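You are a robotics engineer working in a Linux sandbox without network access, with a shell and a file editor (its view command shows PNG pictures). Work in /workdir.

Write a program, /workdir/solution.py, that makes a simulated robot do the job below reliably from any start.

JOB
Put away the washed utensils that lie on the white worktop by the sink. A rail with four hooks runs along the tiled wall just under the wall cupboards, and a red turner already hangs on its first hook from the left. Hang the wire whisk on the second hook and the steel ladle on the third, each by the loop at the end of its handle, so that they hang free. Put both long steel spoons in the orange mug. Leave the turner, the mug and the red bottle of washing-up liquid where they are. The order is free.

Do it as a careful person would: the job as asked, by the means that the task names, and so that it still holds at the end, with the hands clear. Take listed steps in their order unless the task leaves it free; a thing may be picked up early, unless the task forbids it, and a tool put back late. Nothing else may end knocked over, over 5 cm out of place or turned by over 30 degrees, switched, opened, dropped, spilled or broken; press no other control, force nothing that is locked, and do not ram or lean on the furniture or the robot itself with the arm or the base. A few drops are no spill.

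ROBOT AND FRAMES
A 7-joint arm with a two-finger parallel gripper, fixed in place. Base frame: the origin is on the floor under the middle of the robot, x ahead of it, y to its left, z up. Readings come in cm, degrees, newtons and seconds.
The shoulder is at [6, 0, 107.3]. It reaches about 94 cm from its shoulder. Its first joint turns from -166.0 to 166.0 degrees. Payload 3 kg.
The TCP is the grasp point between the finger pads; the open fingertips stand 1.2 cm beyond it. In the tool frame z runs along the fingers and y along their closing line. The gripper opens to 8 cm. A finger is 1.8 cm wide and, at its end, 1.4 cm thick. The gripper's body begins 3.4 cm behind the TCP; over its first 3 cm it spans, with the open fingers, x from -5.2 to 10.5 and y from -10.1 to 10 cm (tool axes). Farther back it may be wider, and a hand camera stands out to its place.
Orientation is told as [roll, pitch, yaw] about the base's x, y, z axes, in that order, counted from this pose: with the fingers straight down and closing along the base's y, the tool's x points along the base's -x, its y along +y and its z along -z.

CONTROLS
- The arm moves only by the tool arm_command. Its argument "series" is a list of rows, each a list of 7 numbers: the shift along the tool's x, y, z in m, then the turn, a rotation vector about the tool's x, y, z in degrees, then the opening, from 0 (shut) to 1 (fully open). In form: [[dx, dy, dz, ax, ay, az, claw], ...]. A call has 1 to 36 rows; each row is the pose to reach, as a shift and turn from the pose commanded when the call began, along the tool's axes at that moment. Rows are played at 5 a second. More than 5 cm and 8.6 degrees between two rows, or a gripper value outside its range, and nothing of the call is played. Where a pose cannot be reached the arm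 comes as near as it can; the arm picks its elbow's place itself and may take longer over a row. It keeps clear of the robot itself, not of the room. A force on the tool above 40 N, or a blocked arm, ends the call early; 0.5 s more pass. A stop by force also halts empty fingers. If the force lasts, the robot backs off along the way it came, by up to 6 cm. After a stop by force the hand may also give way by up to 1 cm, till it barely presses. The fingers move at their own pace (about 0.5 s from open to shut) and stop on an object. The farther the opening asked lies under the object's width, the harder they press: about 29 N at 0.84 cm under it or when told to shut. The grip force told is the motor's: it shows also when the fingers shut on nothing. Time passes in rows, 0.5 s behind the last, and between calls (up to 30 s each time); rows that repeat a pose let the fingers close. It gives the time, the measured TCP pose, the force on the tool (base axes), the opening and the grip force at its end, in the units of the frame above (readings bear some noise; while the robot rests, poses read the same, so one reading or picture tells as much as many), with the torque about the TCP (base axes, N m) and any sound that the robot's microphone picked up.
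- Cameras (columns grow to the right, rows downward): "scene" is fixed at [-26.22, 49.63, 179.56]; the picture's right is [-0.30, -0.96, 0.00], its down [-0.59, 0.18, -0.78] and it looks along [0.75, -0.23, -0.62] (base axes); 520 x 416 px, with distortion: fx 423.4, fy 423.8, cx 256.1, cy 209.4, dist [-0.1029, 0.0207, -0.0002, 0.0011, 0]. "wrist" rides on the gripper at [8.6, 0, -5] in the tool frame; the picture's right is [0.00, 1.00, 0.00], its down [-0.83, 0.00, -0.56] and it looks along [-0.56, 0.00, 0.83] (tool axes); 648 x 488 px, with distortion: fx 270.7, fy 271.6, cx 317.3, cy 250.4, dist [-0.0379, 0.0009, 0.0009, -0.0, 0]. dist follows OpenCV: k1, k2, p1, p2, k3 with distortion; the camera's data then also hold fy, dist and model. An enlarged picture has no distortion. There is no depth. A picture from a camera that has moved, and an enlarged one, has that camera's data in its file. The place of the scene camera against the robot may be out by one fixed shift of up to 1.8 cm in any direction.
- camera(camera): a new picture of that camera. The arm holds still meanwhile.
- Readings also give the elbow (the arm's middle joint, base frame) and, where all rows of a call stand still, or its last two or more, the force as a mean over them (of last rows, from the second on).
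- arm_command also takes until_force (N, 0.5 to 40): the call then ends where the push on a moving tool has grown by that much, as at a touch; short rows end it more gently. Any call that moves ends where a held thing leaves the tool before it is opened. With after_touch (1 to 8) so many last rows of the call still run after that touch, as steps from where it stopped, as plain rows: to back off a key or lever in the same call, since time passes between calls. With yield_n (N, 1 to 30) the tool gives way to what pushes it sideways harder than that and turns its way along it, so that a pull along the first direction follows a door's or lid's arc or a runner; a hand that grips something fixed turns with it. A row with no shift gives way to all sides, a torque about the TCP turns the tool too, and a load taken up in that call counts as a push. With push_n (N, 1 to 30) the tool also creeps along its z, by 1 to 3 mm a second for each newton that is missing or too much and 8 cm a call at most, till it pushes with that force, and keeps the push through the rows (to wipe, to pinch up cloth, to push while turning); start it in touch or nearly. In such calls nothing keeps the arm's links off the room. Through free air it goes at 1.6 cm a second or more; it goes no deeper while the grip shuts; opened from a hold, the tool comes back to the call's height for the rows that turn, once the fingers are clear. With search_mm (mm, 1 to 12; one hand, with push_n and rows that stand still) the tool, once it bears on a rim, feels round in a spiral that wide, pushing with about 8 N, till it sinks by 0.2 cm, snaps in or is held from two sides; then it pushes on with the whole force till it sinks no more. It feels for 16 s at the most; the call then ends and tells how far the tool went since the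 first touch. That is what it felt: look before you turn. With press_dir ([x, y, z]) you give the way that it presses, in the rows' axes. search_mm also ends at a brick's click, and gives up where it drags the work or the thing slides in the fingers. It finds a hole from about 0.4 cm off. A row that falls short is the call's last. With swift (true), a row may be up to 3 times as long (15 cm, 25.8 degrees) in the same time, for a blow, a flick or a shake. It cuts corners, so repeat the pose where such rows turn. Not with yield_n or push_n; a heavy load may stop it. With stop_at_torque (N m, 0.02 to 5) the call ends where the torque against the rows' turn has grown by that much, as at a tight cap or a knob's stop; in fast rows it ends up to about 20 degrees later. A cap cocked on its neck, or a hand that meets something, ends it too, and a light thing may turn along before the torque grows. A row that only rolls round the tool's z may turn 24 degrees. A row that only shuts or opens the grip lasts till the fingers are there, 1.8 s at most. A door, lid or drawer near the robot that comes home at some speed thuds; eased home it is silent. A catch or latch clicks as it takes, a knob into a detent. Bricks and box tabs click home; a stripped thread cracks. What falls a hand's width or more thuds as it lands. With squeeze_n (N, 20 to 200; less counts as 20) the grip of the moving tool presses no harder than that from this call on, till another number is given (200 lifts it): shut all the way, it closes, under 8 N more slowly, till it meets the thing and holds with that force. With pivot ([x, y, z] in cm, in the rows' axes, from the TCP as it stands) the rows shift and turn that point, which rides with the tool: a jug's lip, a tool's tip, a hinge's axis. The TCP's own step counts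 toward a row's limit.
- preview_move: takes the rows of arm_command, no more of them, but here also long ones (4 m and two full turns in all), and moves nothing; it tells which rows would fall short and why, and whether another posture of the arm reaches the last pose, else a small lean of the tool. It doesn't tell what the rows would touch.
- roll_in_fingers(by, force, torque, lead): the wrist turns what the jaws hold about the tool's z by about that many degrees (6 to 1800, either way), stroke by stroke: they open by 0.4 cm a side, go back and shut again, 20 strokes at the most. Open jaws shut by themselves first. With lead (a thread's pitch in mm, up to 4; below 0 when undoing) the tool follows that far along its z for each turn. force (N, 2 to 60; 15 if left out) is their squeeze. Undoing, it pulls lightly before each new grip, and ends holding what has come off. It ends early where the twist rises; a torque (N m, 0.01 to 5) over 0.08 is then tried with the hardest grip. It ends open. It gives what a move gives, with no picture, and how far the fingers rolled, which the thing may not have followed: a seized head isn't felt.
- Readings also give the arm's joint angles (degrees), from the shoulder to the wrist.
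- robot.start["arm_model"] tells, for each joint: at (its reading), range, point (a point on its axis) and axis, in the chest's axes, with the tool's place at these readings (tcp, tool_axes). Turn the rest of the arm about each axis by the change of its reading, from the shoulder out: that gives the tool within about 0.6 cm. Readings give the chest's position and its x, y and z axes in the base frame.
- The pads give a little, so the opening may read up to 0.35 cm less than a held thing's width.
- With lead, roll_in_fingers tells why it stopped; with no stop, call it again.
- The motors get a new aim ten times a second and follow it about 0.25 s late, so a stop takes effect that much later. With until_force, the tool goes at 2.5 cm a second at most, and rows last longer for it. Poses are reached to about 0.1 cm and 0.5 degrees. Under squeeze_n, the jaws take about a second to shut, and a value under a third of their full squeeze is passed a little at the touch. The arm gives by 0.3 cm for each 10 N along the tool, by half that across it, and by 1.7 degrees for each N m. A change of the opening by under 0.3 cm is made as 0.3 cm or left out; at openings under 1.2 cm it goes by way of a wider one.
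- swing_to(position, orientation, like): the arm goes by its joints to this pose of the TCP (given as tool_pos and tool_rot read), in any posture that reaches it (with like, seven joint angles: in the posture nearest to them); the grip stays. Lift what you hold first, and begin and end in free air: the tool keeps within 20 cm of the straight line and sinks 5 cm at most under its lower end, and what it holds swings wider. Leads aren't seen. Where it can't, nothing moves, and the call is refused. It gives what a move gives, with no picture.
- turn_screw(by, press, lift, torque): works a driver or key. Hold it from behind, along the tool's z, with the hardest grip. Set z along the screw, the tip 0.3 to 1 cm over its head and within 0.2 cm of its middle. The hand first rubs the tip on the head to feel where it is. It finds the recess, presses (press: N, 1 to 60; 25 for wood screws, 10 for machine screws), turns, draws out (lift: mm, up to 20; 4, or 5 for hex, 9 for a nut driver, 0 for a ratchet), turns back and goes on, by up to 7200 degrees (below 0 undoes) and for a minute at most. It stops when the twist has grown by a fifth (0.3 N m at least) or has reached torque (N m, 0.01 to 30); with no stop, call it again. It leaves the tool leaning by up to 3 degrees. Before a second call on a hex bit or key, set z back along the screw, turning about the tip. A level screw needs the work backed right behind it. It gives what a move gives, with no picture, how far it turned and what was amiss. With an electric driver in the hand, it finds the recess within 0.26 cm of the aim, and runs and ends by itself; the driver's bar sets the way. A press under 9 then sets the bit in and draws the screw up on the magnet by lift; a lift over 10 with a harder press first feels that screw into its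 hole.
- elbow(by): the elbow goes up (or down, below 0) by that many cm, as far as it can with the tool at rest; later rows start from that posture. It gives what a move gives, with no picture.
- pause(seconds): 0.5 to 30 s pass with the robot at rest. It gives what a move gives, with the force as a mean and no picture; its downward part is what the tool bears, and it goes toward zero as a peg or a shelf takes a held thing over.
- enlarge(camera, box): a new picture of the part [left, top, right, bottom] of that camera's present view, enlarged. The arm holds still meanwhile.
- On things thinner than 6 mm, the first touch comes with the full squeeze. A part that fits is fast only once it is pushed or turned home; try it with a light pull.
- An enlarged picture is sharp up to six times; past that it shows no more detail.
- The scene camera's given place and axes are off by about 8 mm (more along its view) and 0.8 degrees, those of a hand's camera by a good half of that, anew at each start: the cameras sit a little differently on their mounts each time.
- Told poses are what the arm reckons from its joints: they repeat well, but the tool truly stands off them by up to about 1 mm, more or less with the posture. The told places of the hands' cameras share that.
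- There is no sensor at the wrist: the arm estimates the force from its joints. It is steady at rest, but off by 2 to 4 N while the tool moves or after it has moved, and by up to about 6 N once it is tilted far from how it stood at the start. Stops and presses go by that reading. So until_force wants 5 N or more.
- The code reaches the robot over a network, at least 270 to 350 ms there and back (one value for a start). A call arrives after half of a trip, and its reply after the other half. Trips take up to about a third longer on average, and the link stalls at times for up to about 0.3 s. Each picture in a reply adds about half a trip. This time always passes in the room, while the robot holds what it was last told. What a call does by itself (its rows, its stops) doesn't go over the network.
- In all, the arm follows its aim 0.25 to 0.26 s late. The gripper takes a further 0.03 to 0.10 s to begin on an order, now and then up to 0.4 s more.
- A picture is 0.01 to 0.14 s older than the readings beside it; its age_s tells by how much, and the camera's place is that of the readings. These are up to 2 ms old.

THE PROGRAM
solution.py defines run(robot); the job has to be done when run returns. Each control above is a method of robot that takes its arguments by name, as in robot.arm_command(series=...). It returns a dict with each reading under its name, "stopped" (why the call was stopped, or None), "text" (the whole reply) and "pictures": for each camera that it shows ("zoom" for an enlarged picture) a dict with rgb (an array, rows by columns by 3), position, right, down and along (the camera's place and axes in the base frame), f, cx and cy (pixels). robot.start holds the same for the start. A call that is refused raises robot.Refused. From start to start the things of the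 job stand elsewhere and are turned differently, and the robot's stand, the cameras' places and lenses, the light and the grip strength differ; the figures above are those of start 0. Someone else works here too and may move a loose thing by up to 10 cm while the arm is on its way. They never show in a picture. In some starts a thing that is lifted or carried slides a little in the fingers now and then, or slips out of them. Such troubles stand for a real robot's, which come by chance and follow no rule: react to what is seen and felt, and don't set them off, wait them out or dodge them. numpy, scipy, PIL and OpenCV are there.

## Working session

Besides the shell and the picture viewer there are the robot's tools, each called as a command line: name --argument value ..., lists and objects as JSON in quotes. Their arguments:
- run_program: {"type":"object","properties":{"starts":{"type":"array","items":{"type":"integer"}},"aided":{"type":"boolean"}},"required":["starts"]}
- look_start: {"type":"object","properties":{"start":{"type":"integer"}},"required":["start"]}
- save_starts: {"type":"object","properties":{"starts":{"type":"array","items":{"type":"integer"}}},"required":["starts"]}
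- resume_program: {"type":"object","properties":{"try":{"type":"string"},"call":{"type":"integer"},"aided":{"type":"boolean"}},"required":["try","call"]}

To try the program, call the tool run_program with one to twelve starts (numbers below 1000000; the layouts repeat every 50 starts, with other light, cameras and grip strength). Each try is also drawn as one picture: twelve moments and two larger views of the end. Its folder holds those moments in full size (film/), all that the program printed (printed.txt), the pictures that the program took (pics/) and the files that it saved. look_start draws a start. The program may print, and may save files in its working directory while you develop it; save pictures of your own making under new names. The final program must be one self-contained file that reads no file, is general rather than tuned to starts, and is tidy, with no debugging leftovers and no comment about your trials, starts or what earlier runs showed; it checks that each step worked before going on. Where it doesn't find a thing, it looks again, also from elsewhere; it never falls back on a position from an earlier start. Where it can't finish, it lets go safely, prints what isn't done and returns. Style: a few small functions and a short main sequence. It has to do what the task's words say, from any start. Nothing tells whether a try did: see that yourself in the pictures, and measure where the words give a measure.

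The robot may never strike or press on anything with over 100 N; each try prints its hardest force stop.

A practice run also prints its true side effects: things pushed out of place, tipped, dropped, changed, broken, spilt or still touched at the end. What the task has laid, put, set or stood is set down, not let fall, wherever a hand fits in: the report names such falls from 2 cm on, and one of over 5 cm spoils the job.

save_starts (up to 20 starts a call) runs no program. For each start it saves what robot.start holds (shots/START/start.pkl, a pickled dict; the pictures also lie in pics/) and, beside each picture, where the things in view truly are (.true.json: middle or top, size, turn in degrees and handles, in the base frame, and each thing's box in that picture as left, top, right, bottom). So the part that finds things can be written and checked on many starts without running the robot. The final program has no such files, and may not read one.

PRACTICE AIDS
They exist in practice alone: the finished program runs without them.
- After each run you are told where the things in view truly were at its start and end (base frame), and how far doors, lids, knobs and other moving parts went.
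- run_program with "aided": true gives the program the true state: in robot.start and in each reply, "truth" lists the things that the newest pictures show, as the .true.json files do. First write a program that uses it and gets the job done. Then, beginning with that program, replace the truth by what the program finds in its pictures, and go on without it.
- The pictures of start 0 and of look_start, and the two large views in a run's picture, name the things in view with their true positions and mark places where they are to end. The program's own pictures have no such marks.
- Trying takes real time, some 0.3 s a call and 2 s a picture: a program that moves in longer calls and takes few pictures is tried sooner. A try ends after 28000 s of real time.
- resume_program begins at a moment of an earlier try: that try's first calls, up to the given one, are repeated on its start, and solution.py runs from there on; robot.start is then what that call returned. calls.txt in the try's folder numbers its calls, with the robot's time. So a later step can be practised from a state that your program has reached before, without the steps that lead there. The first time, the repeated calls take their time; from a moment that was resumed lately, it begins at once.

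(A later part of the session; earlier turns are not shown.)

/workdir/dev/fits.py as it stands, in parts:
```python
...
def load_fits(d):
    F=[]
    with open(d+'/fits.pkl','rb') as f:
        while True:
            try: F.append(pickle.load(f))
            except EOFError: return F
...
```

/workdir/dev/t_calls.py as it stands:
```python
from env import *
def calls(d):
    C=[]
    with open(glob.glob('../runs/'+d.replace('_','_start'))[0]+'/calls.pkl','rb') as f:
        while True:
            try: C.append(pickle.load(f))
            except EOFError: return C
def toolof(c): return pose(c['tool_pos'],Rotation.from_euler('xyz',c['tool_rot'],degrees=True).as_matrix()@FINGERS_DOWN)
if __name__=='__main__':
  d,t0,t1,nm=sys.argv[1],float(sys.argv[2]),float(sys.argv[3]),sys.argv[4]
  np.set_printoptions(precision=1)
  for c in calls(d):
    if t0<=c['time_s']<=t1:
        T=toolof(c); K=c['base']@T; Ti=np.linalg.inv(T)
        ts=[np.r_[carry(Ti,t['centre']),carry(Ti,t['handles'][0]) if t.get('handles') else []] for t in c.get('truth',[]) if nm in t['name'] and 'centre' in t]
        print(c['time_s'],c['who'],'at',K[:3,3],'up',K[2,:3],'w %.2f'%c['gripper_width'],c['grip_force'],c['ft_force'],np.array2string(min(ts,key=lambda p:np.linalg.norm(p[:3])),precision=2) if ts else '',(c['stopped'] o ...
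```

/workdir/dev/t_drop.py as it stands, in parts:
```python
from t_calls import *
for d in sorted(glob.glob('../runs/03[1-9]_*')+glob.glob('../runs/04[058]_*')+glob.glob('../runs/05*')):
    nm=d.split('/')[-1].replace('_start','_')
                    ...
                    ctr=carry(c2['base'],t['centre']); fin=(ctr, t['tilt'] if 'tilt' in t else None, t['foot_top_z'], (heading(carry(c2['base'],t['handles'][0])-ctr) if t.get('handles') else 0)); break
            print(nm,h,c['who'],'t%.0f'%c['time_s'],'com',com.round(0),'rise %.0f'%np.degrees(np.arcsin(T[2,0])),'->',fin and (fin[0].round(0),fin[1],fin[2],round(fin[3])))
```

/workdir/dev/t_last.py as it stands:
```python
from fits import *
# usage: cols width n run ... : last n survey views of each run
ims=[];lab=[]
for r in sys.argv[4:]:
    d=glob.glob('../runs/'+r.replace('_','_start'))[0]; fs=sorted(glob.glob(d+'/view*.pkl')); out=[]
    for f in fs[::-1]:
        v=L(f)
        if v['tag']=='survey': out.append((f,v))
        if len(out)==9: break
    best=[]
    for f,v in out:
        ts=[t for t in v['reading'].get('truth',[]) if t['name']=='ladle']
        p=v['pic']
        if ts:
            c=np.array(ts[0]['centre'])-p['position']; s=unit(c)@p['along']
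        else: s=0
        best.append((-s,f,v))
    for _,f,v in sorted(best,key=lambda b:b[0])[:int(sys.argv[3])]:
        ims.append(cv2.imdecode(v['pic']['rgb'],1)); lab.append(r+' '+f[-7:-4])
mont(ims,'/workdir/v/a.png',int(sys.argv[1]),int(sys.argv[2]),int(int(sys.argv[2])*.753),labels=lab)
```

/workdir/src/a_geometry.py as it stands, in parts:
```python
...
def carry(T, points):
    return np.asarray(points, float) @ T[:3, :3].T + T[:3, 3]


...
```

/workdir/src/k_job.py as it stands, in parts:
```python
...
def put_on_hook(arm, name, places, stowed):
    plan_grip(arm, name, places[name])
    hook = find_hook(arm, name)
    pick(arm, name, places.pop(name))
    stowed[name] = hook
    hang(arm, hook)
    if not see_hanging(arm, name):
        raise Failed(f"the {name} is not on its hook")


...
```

View /workdir/v/a.png

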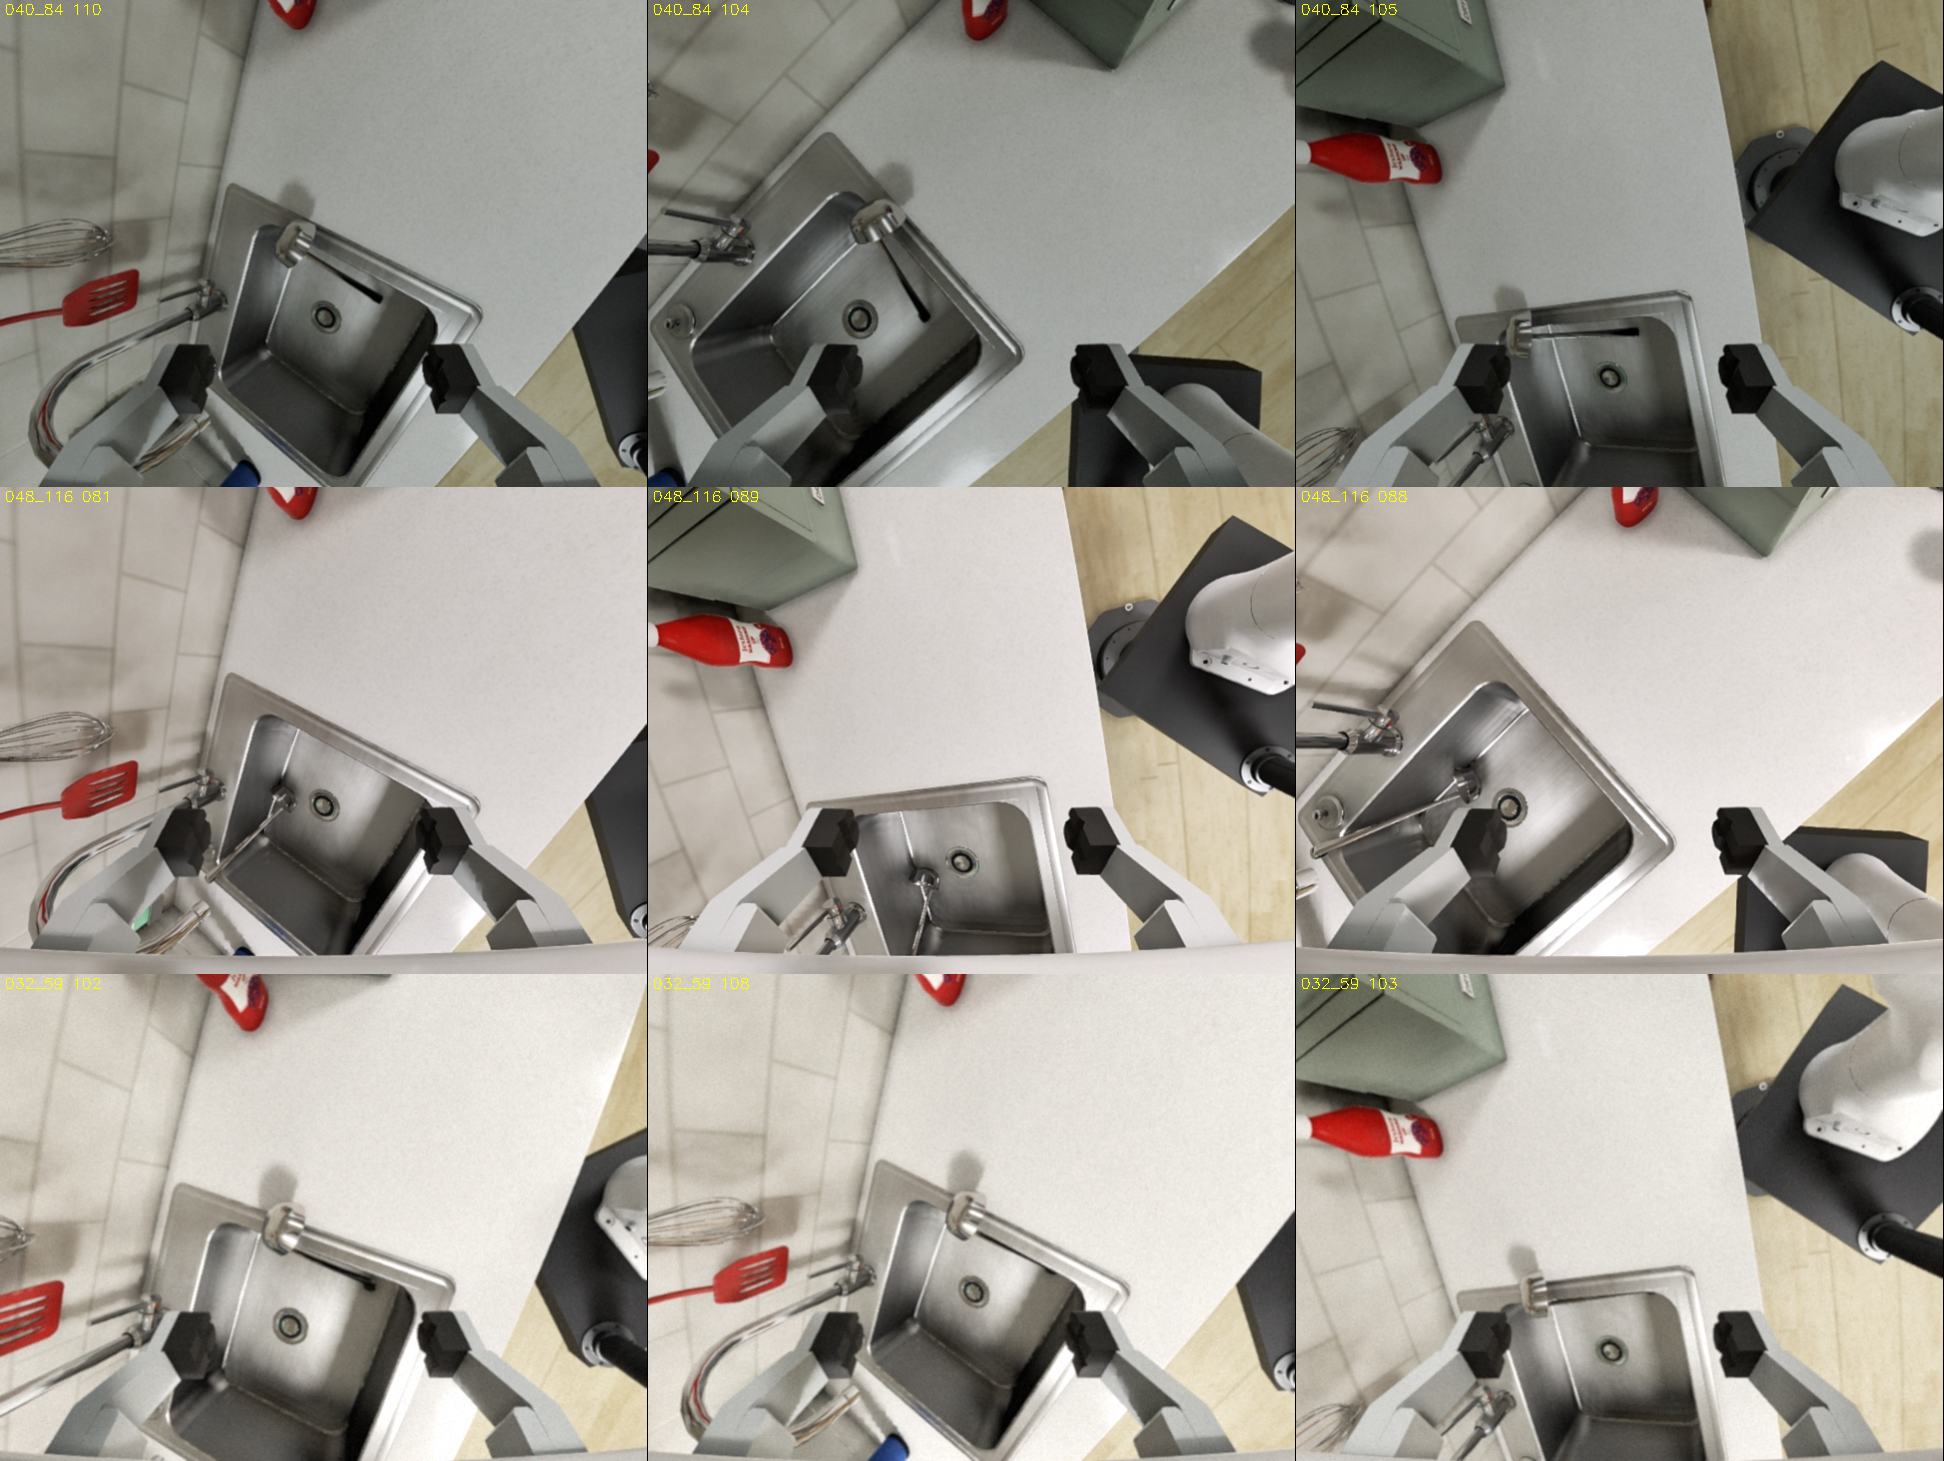

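```bash
cd /workdir/dev; cat > t_hk.py <<'E'
from t_calls import *
from fits import *
for d in sorted(glob.glob('../runs/04[058]_*')+glob.glob('../runs/05*')):
    nm=d.split('/')[-1].replace('_start','_'); C=calls(nm); hk={}
    for c in C:
        for t in c.get('truth',[]):
            if 'hook' in t['name'] and 'top' in t: hk[t['name']]=np.array(t['top'])
    out=[]
    for f in load_fits(d):
        if f['by']=='find_hook':
            k=[n for n in hk if ('third' in n)==(f['start'][1,3]<-5)][0]
            out.append('%s %s %.2f'%('L' if f['start'][1,3]<-5 else 'W',np.round(f['T'][:3,3]-carry(f['base'],hk[k]),2),f['score']))
    print(nm,' | '.join(out))
E
./py t_hk.py; ./py t_calls.py 048_116 425 456 ladle
```

```text
040_63 W [-0.05  0.06  0.04] 0.72 | L [-0.12 -0.02  0.05] 0.67 | L [-0.2   0.03 -0.14] 0.72 | L [-0.16 -0.03 -0.08] 0.78 | L [-0.03 -0.08  0.12] 0.61
040_71 W [ 0.14  0.1  -0.03] 0.68 | L [ 0.03 -0.    0.  ] 0.58 | L [-0.02 -0.24 -0.11] 0.68
040_74 W [-0.13 -0.01  0.05] 0.57 | W [-0.05  0.04 -0.03] 0.58 | L [-0.06  0.17  0.05] 0.64
040_75 W [-0.06 -0.31  0.13] 0.55 | L [-0.13 -0.29  0.03] 0.53 | L [-0.16 -0.11 -0.12] 0.64 | L [-0.07 -0.19  0.01] 0.59 | L [-0.09 -0.22 -0.07] 0.56 | L [-0.08 -0.23 -0.01] 0.64 | L [-0.11 -0.27 -0.06] 0.69 | L [-0.1  -0.22 -0.1 ] 0.57 | L [-0.07 -0.17 -0.  ] 0.62 | L [-0.1  -0.05 -0.07] 0.64
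040_78 W [-0.22 -0.05 -0.21] 0.72 | L [-0.22 -0.06 -0.23] 0.76
040_80 W [-0.26 -0.41 -0.05] 0.70 | L [-0.35 -0.29 -0.15] 0.75
040_82 W [ 0.08  0.07 -0.16] 0.60 | L [ 0.03  0.06 -0.12] 0.63
040_84 W [-0.21 -0.23 -0.21] 0.85 | W [-0.13 -0.08 -0.15] 0.89 | L [-0.09 -0.09 -0.06] 0.68
040_86 W [0.03 0.13 0.01] 0.70 | L [0.   0.39 0.01] 0.54
040_88 W [ 0.05 -0.18 -0.06] 0.69 | L [ 0.1  -0.23 -0.06] 0.67
045_124 W [0.06 0.03 0.21] 0.52 | L [ 0.01  0.08 -0.06] 0.57
045_75 W [-0.06 -0.3   0.  ] 0.55 | L [-0.06 -0.31 -0.03] 0.57 | L [-0.18 -0.21 -0.05] 0.56
045_77 W [ 0.05 -0.24 -0.04] 0.62 | L [ 0.08 -0.27 -0.13] 0.59
045_79 W [-0.17 -0.28 -0.09] 0.60 | L [-0.38 -0.2  -0.18] 0.64
045_81 W [ 0.08  0.12 -0.11] 0.73 | W [ 0.08  0.01 -0.24] 0.72 | L [ 0.08  0.05 -0.21] 0.70
045_83 W [-0.    0.19  0.01] 0.70 | L [-0.04  0.12  0.05] 0.75
045_84 W [-0.18 -0.23 -0.27] 0.90 | L [-0.07 -0.2  -0.27] 0.62
045_85 W [-0.15  0.04 -0.03] 0.94 | W [-0.16  0.11 -0.03] 1.04 | L [-0.07  0.11 -0.03] 0.72
045_87 W [-0.1   0.15  0.01] 0.54 | L [-0.1   0.18  0.12] 0.60
045_89 W [-0.06  0.2  -0.1 ] 0.64 | L [-0.14  0.19 -0.08] 0.69 | L [-0.24 -0.06 -0.2 ] 0.58 | L [-0.14  0.12 -0.08] 0.64
048_101 W [-0.23 -0.06  0.02] 0.77 | L [-0.14 -0.08  0.05] 0.77
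048_102 W [-0.16 -0.03  0.01] 0.81 | L [-0.15 -0.05  0.01] 0.81 | L [-0.16  0.01 -0.1 ] 0.79
048_104 W [ 0.19 -0.19  0.19] 0.72 | W [-0.01 -0.26  0.  ] 0.67 | L [-0.01 -0.19 -0.11] 0.77
048_105 W [ 0.19  0.25 -0.02] 0.68 | L [ 0.12  0.32 -0.  ] 0.57 | L [ 0.13  0.21 -0.14] 0.68
048_107 W [ 0.21 -0.14  0.1 ] 0.82 | L [ 0.1  -0.12  0.11] 0.84 | L [ 0.09 -0.18 -0.15] 0.60
048_108 W [0.09 0.37 0.2 ] 0.63 | W [0.07 0.27 0.03] 0.69 | L [ 0.06  0.26 -0.01] 0.68 | L [0.23 0.31 0.16] 0.70
048_110 W [ 0.06 -0.12 -0.11] 0.54 | L [-0.09 -0.07  0.11] 0.69 | L [-0.07 -0.25 -0.07] 0.69 | L [-0.09 -0.11 -0.1 ] 0.73 | L [-0.09 -0.01 -0.12] 0.70 | L [-0.12 -0.31 -0.02] 0.65 | L [-0.09 -0.1  -0.1 ] 0.67 | L [-0.09 -0.01 -0.11] 0.71 | L [-0.07 -0.01 -0.1 ] 0.71 | L [-0.08 -0.01 -0.04] 0.71 | L [-0.08 -0.12 -0.08] 0.73 | L [-0.07 -0.27 -0.01] 0.66 | L [-0.09 -0.1  -0.14] 0.70 | L [-0.1  -0.2  -0.12] 0.69 | L [-0.09 -0.04 -0.1 ] 0.67 | L [-0.12 -0.12 -0.11] 0.68 | L [-0.11 -0.05 -0.11] 0.67 | L [-0.11 -0.26 -0.07] 0.62 | L [-0.11 -0.16 -0.15] 0.69 | L [-0.08 -0.04 -0.09] 0.66
048_111 W [-0.09 -0.22 -0.01] 0.61 | L [-0.09 -0.09 -0.07] 0.56 | L [-0.09 -0.08 -0.  ] 0.58 | L [-0.08 -0.11 -0.02] 0.65
048_113 W [-0.15  0.12 -0.02] 0.72 | L [-0.21  0.08 -0.02] 0.76
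048_114 W [-0.13 -0.09  0.  ] 0.72 | L [-0.14 -0.09 -0.01] 0.67
048_116 W [-0.07 -0.06  0.04] 0.65 | L [-0.07 -0.02  0.01] 0.66 | L [-0.08  0.09  0.03] 0.66
048_126 W [-0.09 -0.16 -0.04] 0.60 | L [-0.14 -0.08 -0.16] 0.70
426.0 come_to_hook at [-35.3 -20.7 119.3] up [ 1.  -0.1  0.1] w 1.10 33.5 [4.8, 0.1, 1.1] [ 4.2  -0.09 -2.91  9.75  0.03 -0.21] 
427.3 come_to_hook at [-33.4 -21.2 119.4] up [ 0.9 -0.3  0.2] w 1.10 32.9 [4.1, -0.7, 2.4] [ 4.19 -0.1  -2.93  9.8  -0.04 -0.18] 
432.1 come_to_hook at [-12.4  -7.  129.4] up [ 0.9 -0.3  0.2] w 1.10 33.1 [4.3, -0.8, 2.0] [ 4.11 -0.1  -2.95  9.77  0.05 -0.29] 
437.3 thread_ladle at [ -7.1  -4.7 127.1] up [ 0.9 -0.3  0.2] w 1.12 32.9 [8.9, -0.8, 14.7] [ 3.43  0.16 -3.42  9.24  0.07 -1.38] 
439.3 thread_ladle at [ -7.   -4.7 127.1] up [ 0.9 -0.3  0.2] w 1.12 33.5 [6.5, -0.3, 2.7] [ 3.49  0.12 -3.36  9.3   0.06 -1.23] stopped in row 6: the force on the tool changed by
443.7 thread_ladle at [-12.2  -7.1 129.2] up [ 0.9 -0.3  0.2] w 1.12 33.1 [6.8, 1.5, 2.3] [ 3.46  0.16 -3.4   9.29  0.13 -1.33] 
449.0 thread_ladle at [ -7.3  -4.  127.6] up [ 0.9 -0.3  0.1] w 1.12 32.9 [13.1, -2.8, 21.1] [ 2.93 -0.28 -3.73  8.97 -0.12 -2.39] 
450.3 free_hand at [ -7.3  -4.  127.6] up [ 0.9 -0.3  0.1] w 1.12 33.1 [13.3, -2.9, 21.4] [ 2.93 -0.27 -3.74  8.96 -0.11 -2.4 ] 
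451.8 lay_down at [ -8.5  -3.9 126.7] up [ 1. -0.  0.] w 1.67 32.7 [17.6, 3.2, 14.7] [ 3.48  1.34 -4.4   9.44  2.98 -3.48] 
453.2 lay_down at [ -9.4  -3.4 125.8] up [ 1.   0.1 -0. ] w 0.00 25.7 [5.0, 1.1, 3.6] [-34.66  -5.64  19.95 -28.7   -4.46  21.31] the held thing left the tool; the commanded pose i
454.5 free_hand at [ -9.3  -3.5 125.8] up [ 1.   0.1 -0. ] w 0.00 25.7 [5.5, 0.8, 2.3] [-36.52  -3.29  29.07 -32.23  -1.5   33.33] 
455.9 free_hand at [ -9.3  -3.5 125.8] up [ 1.   0.1 -0. ] w 1.20 0.0 [5.4, 0.7, 2.4] [-38.84  -4.97  35.88 -36.97  -3.83  41.74] 
```

```bash
cd /workdir/dev; cat > t_th.py <<'E'
from t_calls import *
np.set_printoptions(precision=1)
for d in sorted(glob.glob('../runs/039_*')+glob.glob('../runs/04[058]_*')+glob.glob('../runs/05*')):
    nm=d.split('/')[-1].replace('_start','_'); C=calls(nm); hk={}
    for c in C:
        for t in c.get('truth',[]):
            if 'third' in t['name'] and 'top' in t: hk=np.array(t['top'])
    for i,c in enumerate(C):
        if c['who']=='thread_ladle' and C[i-1]['who']!='thread_ladle':
            R=c['base'][:3,:3]; f0=R@C[i-1]['ft_force']; s=nm+' '
            for c in C[i:i+2]:
                T=c['base']@toolof(c); P=T@c['held']; H=carry(c['base'],hk)
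                t=[t for t in c.get('truth',[]) if t['name']=='ladle']
                if t and t[0].get('handles'):
                    ctr,h=carry(c['base'],t[0]['centre']),carry(c['base'],t[0]['handles'][0])
                    e=carry(np.linalg.inv(P),[ctr,h])
                else: e=np.zeros((2,3))
                s+=' F%s arch%s ctr%s h%s'%(R@c['ft_force']-f0,carry(P,.75*X)-H,e[0],e[1])
            print(s,'rise %.0f'%np.degrees(np.arcsin(P[2,0])))
E
./py t_th.py
```

```text
039_112  F[-0.4  0.4 -1.2] arch[0.3 0.  2.1] ctr[-14.1   0.4   4.4] h[-8.8  0.2  1.3] F[-3.8  1.1  0.1] arch[0.1 0.4 0.7] ctr[-14.1   0.2   4.4] h[-8.8  0.2  1.2] rise 55
039_127  F[-0.1  2.1  0.4] arch[0.2 0.5 2.2] ctr[-14.4  -0.1   4.3] h[-8.9 -0.2  1.4] F[-0.4  1.2  2.4] arch[-0.1  0.8  1. ] ctr[-14.4   0.    4.4] h[-8.9 -0.   1.5] rise 59
039_129  F[-0.5  1.3 -0.3] arch[0.2 0.4 2.1] ctr[-14.5   0.3   4.1] h[-9.   0.1  1.2] F[-0.8 -0.   0.9] arch[0.1 0.6 0.9] ctr[-14.5   0.2   4.1] h[-9.1  0.2  1.2] rise 68
039_131  F[0.6 1.1 0.7] arch[0.1 0.8 2.5] ctr[-14.7   0.    4.3] h[-9.2 -0.1  1.4] F[ 1.9 -1.4  3.2] arch[-0.1  0.8  1.1] ctr[-14.7   0.    4.4] h[-9.2 -0.1  1.5] rise 68
039_133  F[0.2 1.1 1.1] arch[0.2 0.6 2. ] ctr[-14.3   0.1   4.2] h[-8.8 -0.   1.3] F[-0.4  0.6  2.1] arch[0.1 0.8 0.8] ctr[-14.3   0.1   4.2] h[-8.8  0.   1.3] rise 68
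039_135  F[ 0.9  0.9 -0.9] arch[0.4 0.7 2.4] ctr[-14.6   0.4   4.4] h[-9.3  0.2  1.3] F[0.  0.  0.8] arch[0.2 0.8 1.1] ctr[-14.7   0.4   4.5] h[-9.3  0.3  1.5] rise 68
039_137  F[ 1.  -0.8 -0.8] arch[0.3 0.7 2.1] ctr[-14.5   0.1   4.4] h[-9.   0.1  1.5] F[ 1.2 -1.6  2.4] arch[0.2 0.9 1. ] ctr[-14.5   0.2   4.4] h[-9.   0.2  1.6] rise 62
039_139  F[ 1.6  0.5 -1. ] arch[0.  0.5 2.1] ctr[-13.9   0.2   4.3] h[-8.4  0.   1.2] F[-0.9  0.4  1.5] arch[-0.3  0.6  0.3] ctr[-13.9   0.2   4.2] h[-8.4  0.1  1.2] rise 68
040_63  F[0.6 0.7 1.5] arch[0.1 0.6 2.4] ctr[-14.6  -0.2   4.2] h[-9.1 -0.2  1.3] F[-0.1 -0.6  1.9] arch[-0.   0.8  1. ] ctr[-14.6  -0.2   4.3] h[-9.1 -0.1  1.4] rise 68
040_71  F[ 0.3 -0.8  0.7] arch[0.2 0.3 2.1] ctr[-14.6   0.1   4.3] h[-9.1  0.1  1.3] F[-0.3 -1.5  2.2] arch[0.  0.5 1.1] ctr[-14.6   0.2   4.3] h[-9.2  0.1  1.4] rise 59
040_74  F[-0.7 -0.8  0.7] arch[ 0.1 -0.1  2.2] ctr[-14.4   0.3   4.2] h[-9.   0.1  1.3] F[-1.6  1.5  2.9] arch[-0.1 -0.3  1.1] ctr[-14.4   0.3   4.3] h[-9.   0.2  1.3] rise 46
040_75  F[ 0.6 -0.8  0.7] arch[-1.8 -2.7  4.7] ctr[-14.5  -0.1   4.3] h[-9.3 -0.1  1. ] F[ 0.6 -0.8  0.5] arch[-1.9 -2.7  4.7] ctr[-14.5  -0.1   4.3] h[-9.3 -0.1  0.9] rise 62
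040_75  F[-0.2 -0.   0.7] arch[-1.2 -2.8  4.8] ctr[-14.5   0.1   4.2] h[-9.3  0.   1. ] F[0.2 0.1 0.5] arch[-1.2 -2.8  4.8] ctr[-14.5   0.1   4.2] h[-9.3  0.   0.9] rise 58
040_75  F[-0.9 -0.4  1. ] arch[-1.1 -2.9  4.6] ctr[-14.6   0.1   4.2] h[-9.3  0.1  0.8] F[-0.7 -0.4  0.9] arch[-1.2 -3.   4.6] ctr[-14.6   0.1   4.2] h[-9.4  0.   0.8] rise 58
040_75  F[-1.1  1.2  0.5] arch[-1.  -2.9  4.6] ctr[-14.5   0.1   4.2] h[-9.2  0.   0.9] F[-1.3  1.1  0.8] arch[-1.1 -2.9  4.6] ctr[-14.4   0.    4.2] h[-9.2 -0.   0.9] rise 58
040_75  F[-0.6  1.   0.2] arch[0.1 0.6 2.1] ctr[-14.9  -0.    4.3] h[-9.4 -0.1  1.2] F[-0.1 -0.1  1.6] arch[0.  0.6 1.3] ctr[-14.9  -0.1   4.3] h[-9.4 -0.1  1.4] rise 68
040_78  F[-0.   0.7  1.3] arch[-0.  -0.4  2. ] ctr[-14.1  -0.    4.2] h[-8.6 -0.1  1.3] F[0.5 1.2 0.9] arch[-0.  -0.7  0.7] ctr[-14.1   0.    4.2] h[-8.6 -0.   1.2] rise 50
040_80  F[ 0.1 -1.1  2.5] arch[-0.1  0.5  2.1] ctr[-14.1  -0.1   4.1] h[-8.7 -0.2  1.1] F[-0.4 -0.9  1.5] arch[-0.4  0.7  0.6] ctr[-14.1  -0.1   4.2] h[-8.7 -0.2  1.3] rise 68
040_82  F[-0.2  0.1  0.7] arch[0.3 0.7 2. ] ctr[-14.8  -0.    4.3] h[-9.4 -0.1  1.4] F[0.1 0.1 0.2] arch[0.1 0.7 1.3] ctr[-14.8  -0.    4.3] h[-9.3 -0.1  1.4] rise 68
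040_86  F[-1.2 -0.6  0.9] arch[0.2 1.2 2.2] ctr[-14.6   0.2   4.2] h[-9.1 -0.   1.6] F[-0.4 -0.7  2. ] arch[-0.   1.3  0.9] ctr[-14.6   0.1   4.3] h[-9.1  0.   1.5] rise 68
040_88  F[-0.1 -0.5  0.4] arch[0.3 0.6 2.2] ctr[-14.4  -0.    4.3] h[-8.9 -0.1  1.3] F[0.6 0.2 1.8] arch[-0.   0.8  0.7] ctr[-14.4   0.1   4.4] h[-8.9  0.   1.5] rise 68
045_124  F[-1.  -0.2  2.5] arch[ 0.2 -0.3  2.1] ctr[-14.8   0.3   4.5] h[-9.3  0.2  1.5] F[1.4 1.8 3.1] arch[ 0.2 -0.4  1.5] ctr[-14.8   0.3   4.5] h[-9.3  0.1  1.5] rise 42
045_75  F[ 0.9 -0.2 -0.3] arch[0.  0.4 2.2] ctr[-14.5   0.2   4.1] h[-9.1  0.1  1.1] F[ 0.8 -0.9  3.2] arch[-0.   0.5  0.9] ctr[-14.5   0.1   4.1] h[-9.1 -0.   1.2] rise 68
045_77  F[ 0.3 -1.2  1.1] arch[0.3 0.  2.1] ctr[-14.4   0.4   4.4] h[-9.   0.2  1.3] F[-0.4 -1.8  0.7] arch[0.1 0.4 1. ] ctr[-14.4   0.3   4.4] h[-9.   0.1  1.3] rise 58
045_79  F[ 0.1 -0.8  2. ] arch[-0.2  0.3  2.1] ctr[-13.8   0.1   4.3] h[-8.5 -0.1  1.1] F[ 0.1 -1.5  2. ] arch[-0.3  0.6  0.4] ctr[-13.9  -0.1   4.4] h[-8.5 -0.1  1.3] rise 68
045_81  F[0.1 0.6 0.3] arch[0.2 0.8 2. ] ctr[-14.7  -0.    4.2] h[-9.2 -0.1  1.3] F[-0.5  0.2  1.4] arch[0.2 0.9 1. ] ctr[-14.7   0.1   4.3] h[-9.2  0.1  1.4] rise 68
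045_83  F[1.3 2.7 0.4] arch[0.3 0.7 2.2] ctr[-14.4   0.2   4.3] h[-8.9  0.1  1.5] F[3.  2.7 1.8] arch[-0.  1.  1.] ctr[-14.4   0.3   4.4] h[-8.9  0.1  1.5] rise 59
045_84  F[-0.  -0.6 -1.6] arch[0.1 0.3 1.9] ctr[-14.2  -0.    4.1] h[-8.6 -0.1  1.1] F[-0.8 -0.1  2.7] arch[-0.1  0.7  0.6] ctr[-14.2   0.1   4.2] h[-8.7  0.   1.3] rise 59
045_85  F[ 0.1 -0.1  0.3] arch[0.1 0.9 2.2] ctr[-14.5  -0.    4.5] h[-9.1  0.   1.5] F[ 0.3 -0.4  1.8] arch[-0.   1.   0.9] ctr[-14.5  -0.1   4.5] h[-9.  -0.1  1.6] rise 68
045_87  F[ 0.1  2.1 -0.2] arch[0.1 0.8 2.3] ctr[-15.   -0.    4.4] h[-9.5 -0.1  1.5] F[ 0.9 -0.7  0. ] arch[0.  0.8 1.5] ctr[-15.   -0.1   4.4] h[-9.6 -0.2  1.5] rise 68
045_89  F[0.7 1.1 0.3] arch[0.1 0.7 2.2] ctr[-14.3   0.3   4.4] h[-8.9 -0.1  1.5] F[0.4 0.8 1.2] arch[-0.   0.9  0.9] ctr[-14.3   0.2   4.3] h[-8.9 -0.   1.4] rise 68
048_101  F[ 1.3 -0.5 -0.9] arch[0.1 0.4 2.2] ctr[-14.1   0.    4.4] h[-8.7 -0.   1.4] F[ 1.  -0.1 -0.1] arch[-0.1  0.8  0.7] ctr[-14.1   0.1   4.5] h[-8.7  0.   1.5] rise 59
048_102  F[ 0.1 -0.1  0.3] arch[0.1 0.6 2.1] ctr[-13.9   0.1   4.2] h[-8.4 -0.2  1.3] F[-1.9 -0.7  1.3] arch[-0.2  1.   0.6] ctr[-14.2  -0.2   4.3] h[-8.6 -0.1  1.6] rise 62
048_104  F[-0.3  1.   0.2] arch[0.2 0.1 2.1] ctr[-14.8   0.1   4.4] h[-9.4  0.   1.3] F[0.5 1.8 0.1] arch[0.  0.2 1.3] ctr[-14.7   0.2   4.3] h[-9.4  0.   1.2] rise 59
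048_105  F[1.4 1.8 1.9] arch[0.3 1.1 2.2] ctr[-15.3   0.2   4.6] h[-9.8  0.1  1.8] F[ 1.8 -0.1  3.4] arch[0.3 1.1 1.8] ctr[-15.4   0.2   4.6] h[-9.8  0.1  1.8] rise 68
048_105  F[ 1.3 -0.6  2.4] arch[0.3 1.1 2. ] ctr[-14.9   0.1   4.3] h[-9.4  0.1  1.4] F[-0.6  0.3  2.2] arch[0.2 1.1 1.2] ctr[-14.9   0.1   4.4] h[-9.4  0.1  1.5] rise 68
048_107  F[0.4 1.1 0.6] arch[0.3 0.2 2.1] ctr[-14.2   0.3   4.3] h[-8.8  0.2  1.3] F[0.4 1.1 1.4] arch[0.1 0.5 0.7] ctr[-14.3   0.3   4.3] h[-8.8  0.2  1.3] rise 59
048_111  F[-0.8  0.4  0.2] arch[0.1 0.2 2.2] ctr[-14.5  -0.1   4. ] h[-9.  -0.2  1.2] F[-1.1 -0.1  0.2] arch[-0.   0.5  1. ] ctr[-14.5  -0.1   4. ] h[-9.  -0.1  1.2] rise 58
048_113  F[1.8 0.  0.3] arch[-0.   0.5  2.1] ctr[-14.4   0.1   4.3] h[-8.9 -0.1  1.6] F[ 1.3 -0.8  3.4] arch[-0.2  0.9  1. ] ctr[-14.4   0.1   4.3] h[-8.9 -0.   1.7] rise 59
048_114  F[ 1.2 -0.1 -0.3] arch[0.  0.8 2.2] ctr[-14.   -0.1   4.4] h[-8.6 -0.2  1.3] F[1.  0.9 0.2] arch[-0.2  0.8  0.4] ctr[-14.   -0.    4.4] h[-8.6 -0.1  1.4] rise 70
048_116  F[ 3.3 -3.2 12.7] arch[0.  0.3 2.8] ctr[-15.3  -0.2   4.6] h[-9.8 -0.   1.7] F[ 1.9 -1.2  0.7] arch[0.2 0.2 2.7] ctr[-15.3  -0.2   4.5] h[-9.8 -0.   1.6] rise 62
```

```bash
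cd /workdir/dev; ./py t_last.py 3 648 3 048_108 048_110 048_126; grep -n "ladle\|righted" ../runs/048_start110/log.txt | sed -n '20,45p' | cut -c1-160; grep -n "ladle\|righted" ../runs/045_start89/log.txt | cut -c1-160
```

```text
94:[725/1148] spot ladle 0.39 [-64.73 -25.07] -150.00
107:[830/1290] spot ladle 0.40 [-65.6  -25.35] -147.19
110:[830/1327] spot ladle 0.40 [-65.6  -25.36] -147.17
146:[1039/1612] hook ladle 0.70 [ -0.09 -10.11 142.38] [81, 82]
147:[1054/1636] close ladle 0.79 [ -0.51  -0.23  -0.89 -29.97   2.41   5.9 ] -84.00 83
148:[1073/1660] righted -84.00 [1.3, 0.8, 0.0] None [-0.    0.02  0.04]
149:[1080/1675] close ladle 0.75 [ -0.62   1.33  -0.34 -83.76   8.77   7.12] -84.00 84
150:[1099/1698] righted -84.00 [0.7, 1.3, -0.1] None [-0.02  0.08  0.04]
151:[1104/1711] close ladle 0.82 [  0.12   1.4   -0.41 -83.76   8.32   7.62] -84.00 85
152:[1124/1733] righted -84.00 [2.5, 0.7, 0.3] None [-0.01  0.05  0.02]
153:[1129/1745] close ladle 0.79 [ -0.12   1.42  -0.39 -83.76   8.43   7.5 ] -84.00 86
154:[1148/1766] righted -84.00 [0.1, 1.0, -0.9] None [0.04 0.02 0.02]
155:[1152/1771] FAILED the ladle will not lie on its handle
158:[1202/1848] spot ladle 0.47 [-65.75 -25.75] -146.20
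159:[1202/1853] spot ladle 0.49 [-65.43 -24.91] -147.03
163:[1268/1935] hook ladle 0.65 [  0.   -10.41 142.48] [93, 94]
164:[1282/1955] close ladle 0.74 [ -0.38  -0.1   -0.72 -29.96   2.59   5.83] -84.00 95
165:[1302/1978] righted -84.00 [1.4, 1.1, -1.3] None [-0.01  0.02  0.  ]
166:[1309/1992] close ladle 0.82 [ -0.09   1.37  -0.39 -83.76   8.7    7.19] -84.00 96
167:[1328/2012] righted -84.00 [1.6, 1.1, 0.2] None [ 0.01 -0.02 -0.06]
168:[1335/2027] close ladle 0.80 [ -0.12   1.41  -0.39 -83.76   8.5    7.42] -84.00 97
169:[1354/2047] righted -84.00 [0.2, 0.5, -0.4] None [0.04 0.05 0.01]
170:[1361/2059] close ladle 0.78 [ -0.24   1.4   -0.38 -83.76   8.42   7.51] -84.00 98
171:[1380/2078] righted -84.00 [1.2, 0.6, 0.0] None [-0.02  0.02 -0.05]
172:[1384/2083] FAILED the ladle will not lie on its handle
175:[1431/2151] spot ladle 0.42 [-65.8  -25.13] -147.61
4:[30/107] spot ladle 0.75 [-22.12 -24.43] 0.02
33:[206/390] hook ladle 0.69 [ -0.03 -10.22 142.42] [21, 22]
34:[225/419] close ladle 0.98 [ 0.14 -0.   -0.01 -0.04 -0.   -0.42] 0.00 23
35:[236/432] close ladle 0.60 [-0.    0.08  0.    0.02  0.    0.23] 0.00 24
39:[246/448] held ladle 1.02 [-0.    0.15 -0.02 -0.   -0.71  0.61] 1.12 25
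47:[287/507] hangs ladle 0.09 27
48:[293/515] hangs ladle 0.10 28
50:[320/560] spot ladle 0.43 [-7.38 -5.91] 2.15
53:[320/573] spot ladle 0.43 [-7.38 -5.91] 2.21
54:[376/636] hook ladle 0.58 [ -0.1  -10.02 142.3 ] [34, 35]
55:[395/660] close ladle 0.76 [   1.44    0.16   -0.28 -167.84    0.     -2.45] -84.00 36
56:[412/676] righted -84.00 [0.2, 0.0, 1.7] None [-0.03  0.01  0.03]
57:[417/686] close ladle 0.74 [   0.29    0.52   -0.33 -114.08    9.98   17.46] -115.00 37
58:[438/705] righted -115.00 [0.4, 0.2, 2.1] None [-0.07  0.03  0.06]
59:[443/714] close ladle 0.74 [   0.4     2.47   -0.34 -114.11    9.21   17.95] -115.00 38
60:[465/736] righted -115.00 [0.4, -0.3, 2.0] None [ 0.02 -0.06 -0.03]
61:[471/746] close ladle 0.79 [   0.1     2.36   -0.31 -114.03   10.9    16.87] -115.00 39
62:[491/766] righted -115.00 [0.0, -1.0, 0.6] None [0.03 0.06 0.02]
63:[495/770] FAILED the ladle will not lie on its handle
66:[532/821] spot ladle 0.43 [-54.29   4.41] 145.67
69:[532/831] spot ladle 0.41 [-54.36   4.32] 145.77
70:[586/885] hook ladle 0.64 [  0.03 -10.27 142.42] [45, 46]
71:[597/901] close ladle 0.82 [-0.06  0.07  0.05  0.03 -0.21  0.36] -30.00 47
72:[613/914] righted -30.00 [-0.1, -3.2, 11.8] None [0.1  0.03 0.41]
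73:[618/924] close ladle 0.88 [ 0.21 -0.47 -0.02 -0.4   0.   -4.34] 0.00 48
74:[630/935] close ladle 0.60 [-0.01  0.26  0.    0.15 -0.    1.58] 0.00 49
78:[640/947] held ladle 0.99 [ 0.   -0.03  0.03  0.   -2.02  0.46] 1.12 50
81:[648/960] held ladle 0.91 [-0.    0.15  0.02 -0.    3.56  0.92] 1.12 51
82:[652/966] held ladle 0.73 [-0.   -0.04 -0.01  0.   -1.02 -0.62] 1.12 52
84:[661/978] held ladle 0.77 [ 0.    0.07 -0.12  0.   -1.27  0.47] 1.12 53
88:[686/1008] hangs ladle 0.77 54
100:[723/1048] hangs ladle 0.72 58
109:[793/1141] hangs ladle 0.75 67
145:[982/1367] hangs ladle 0.69 85
```

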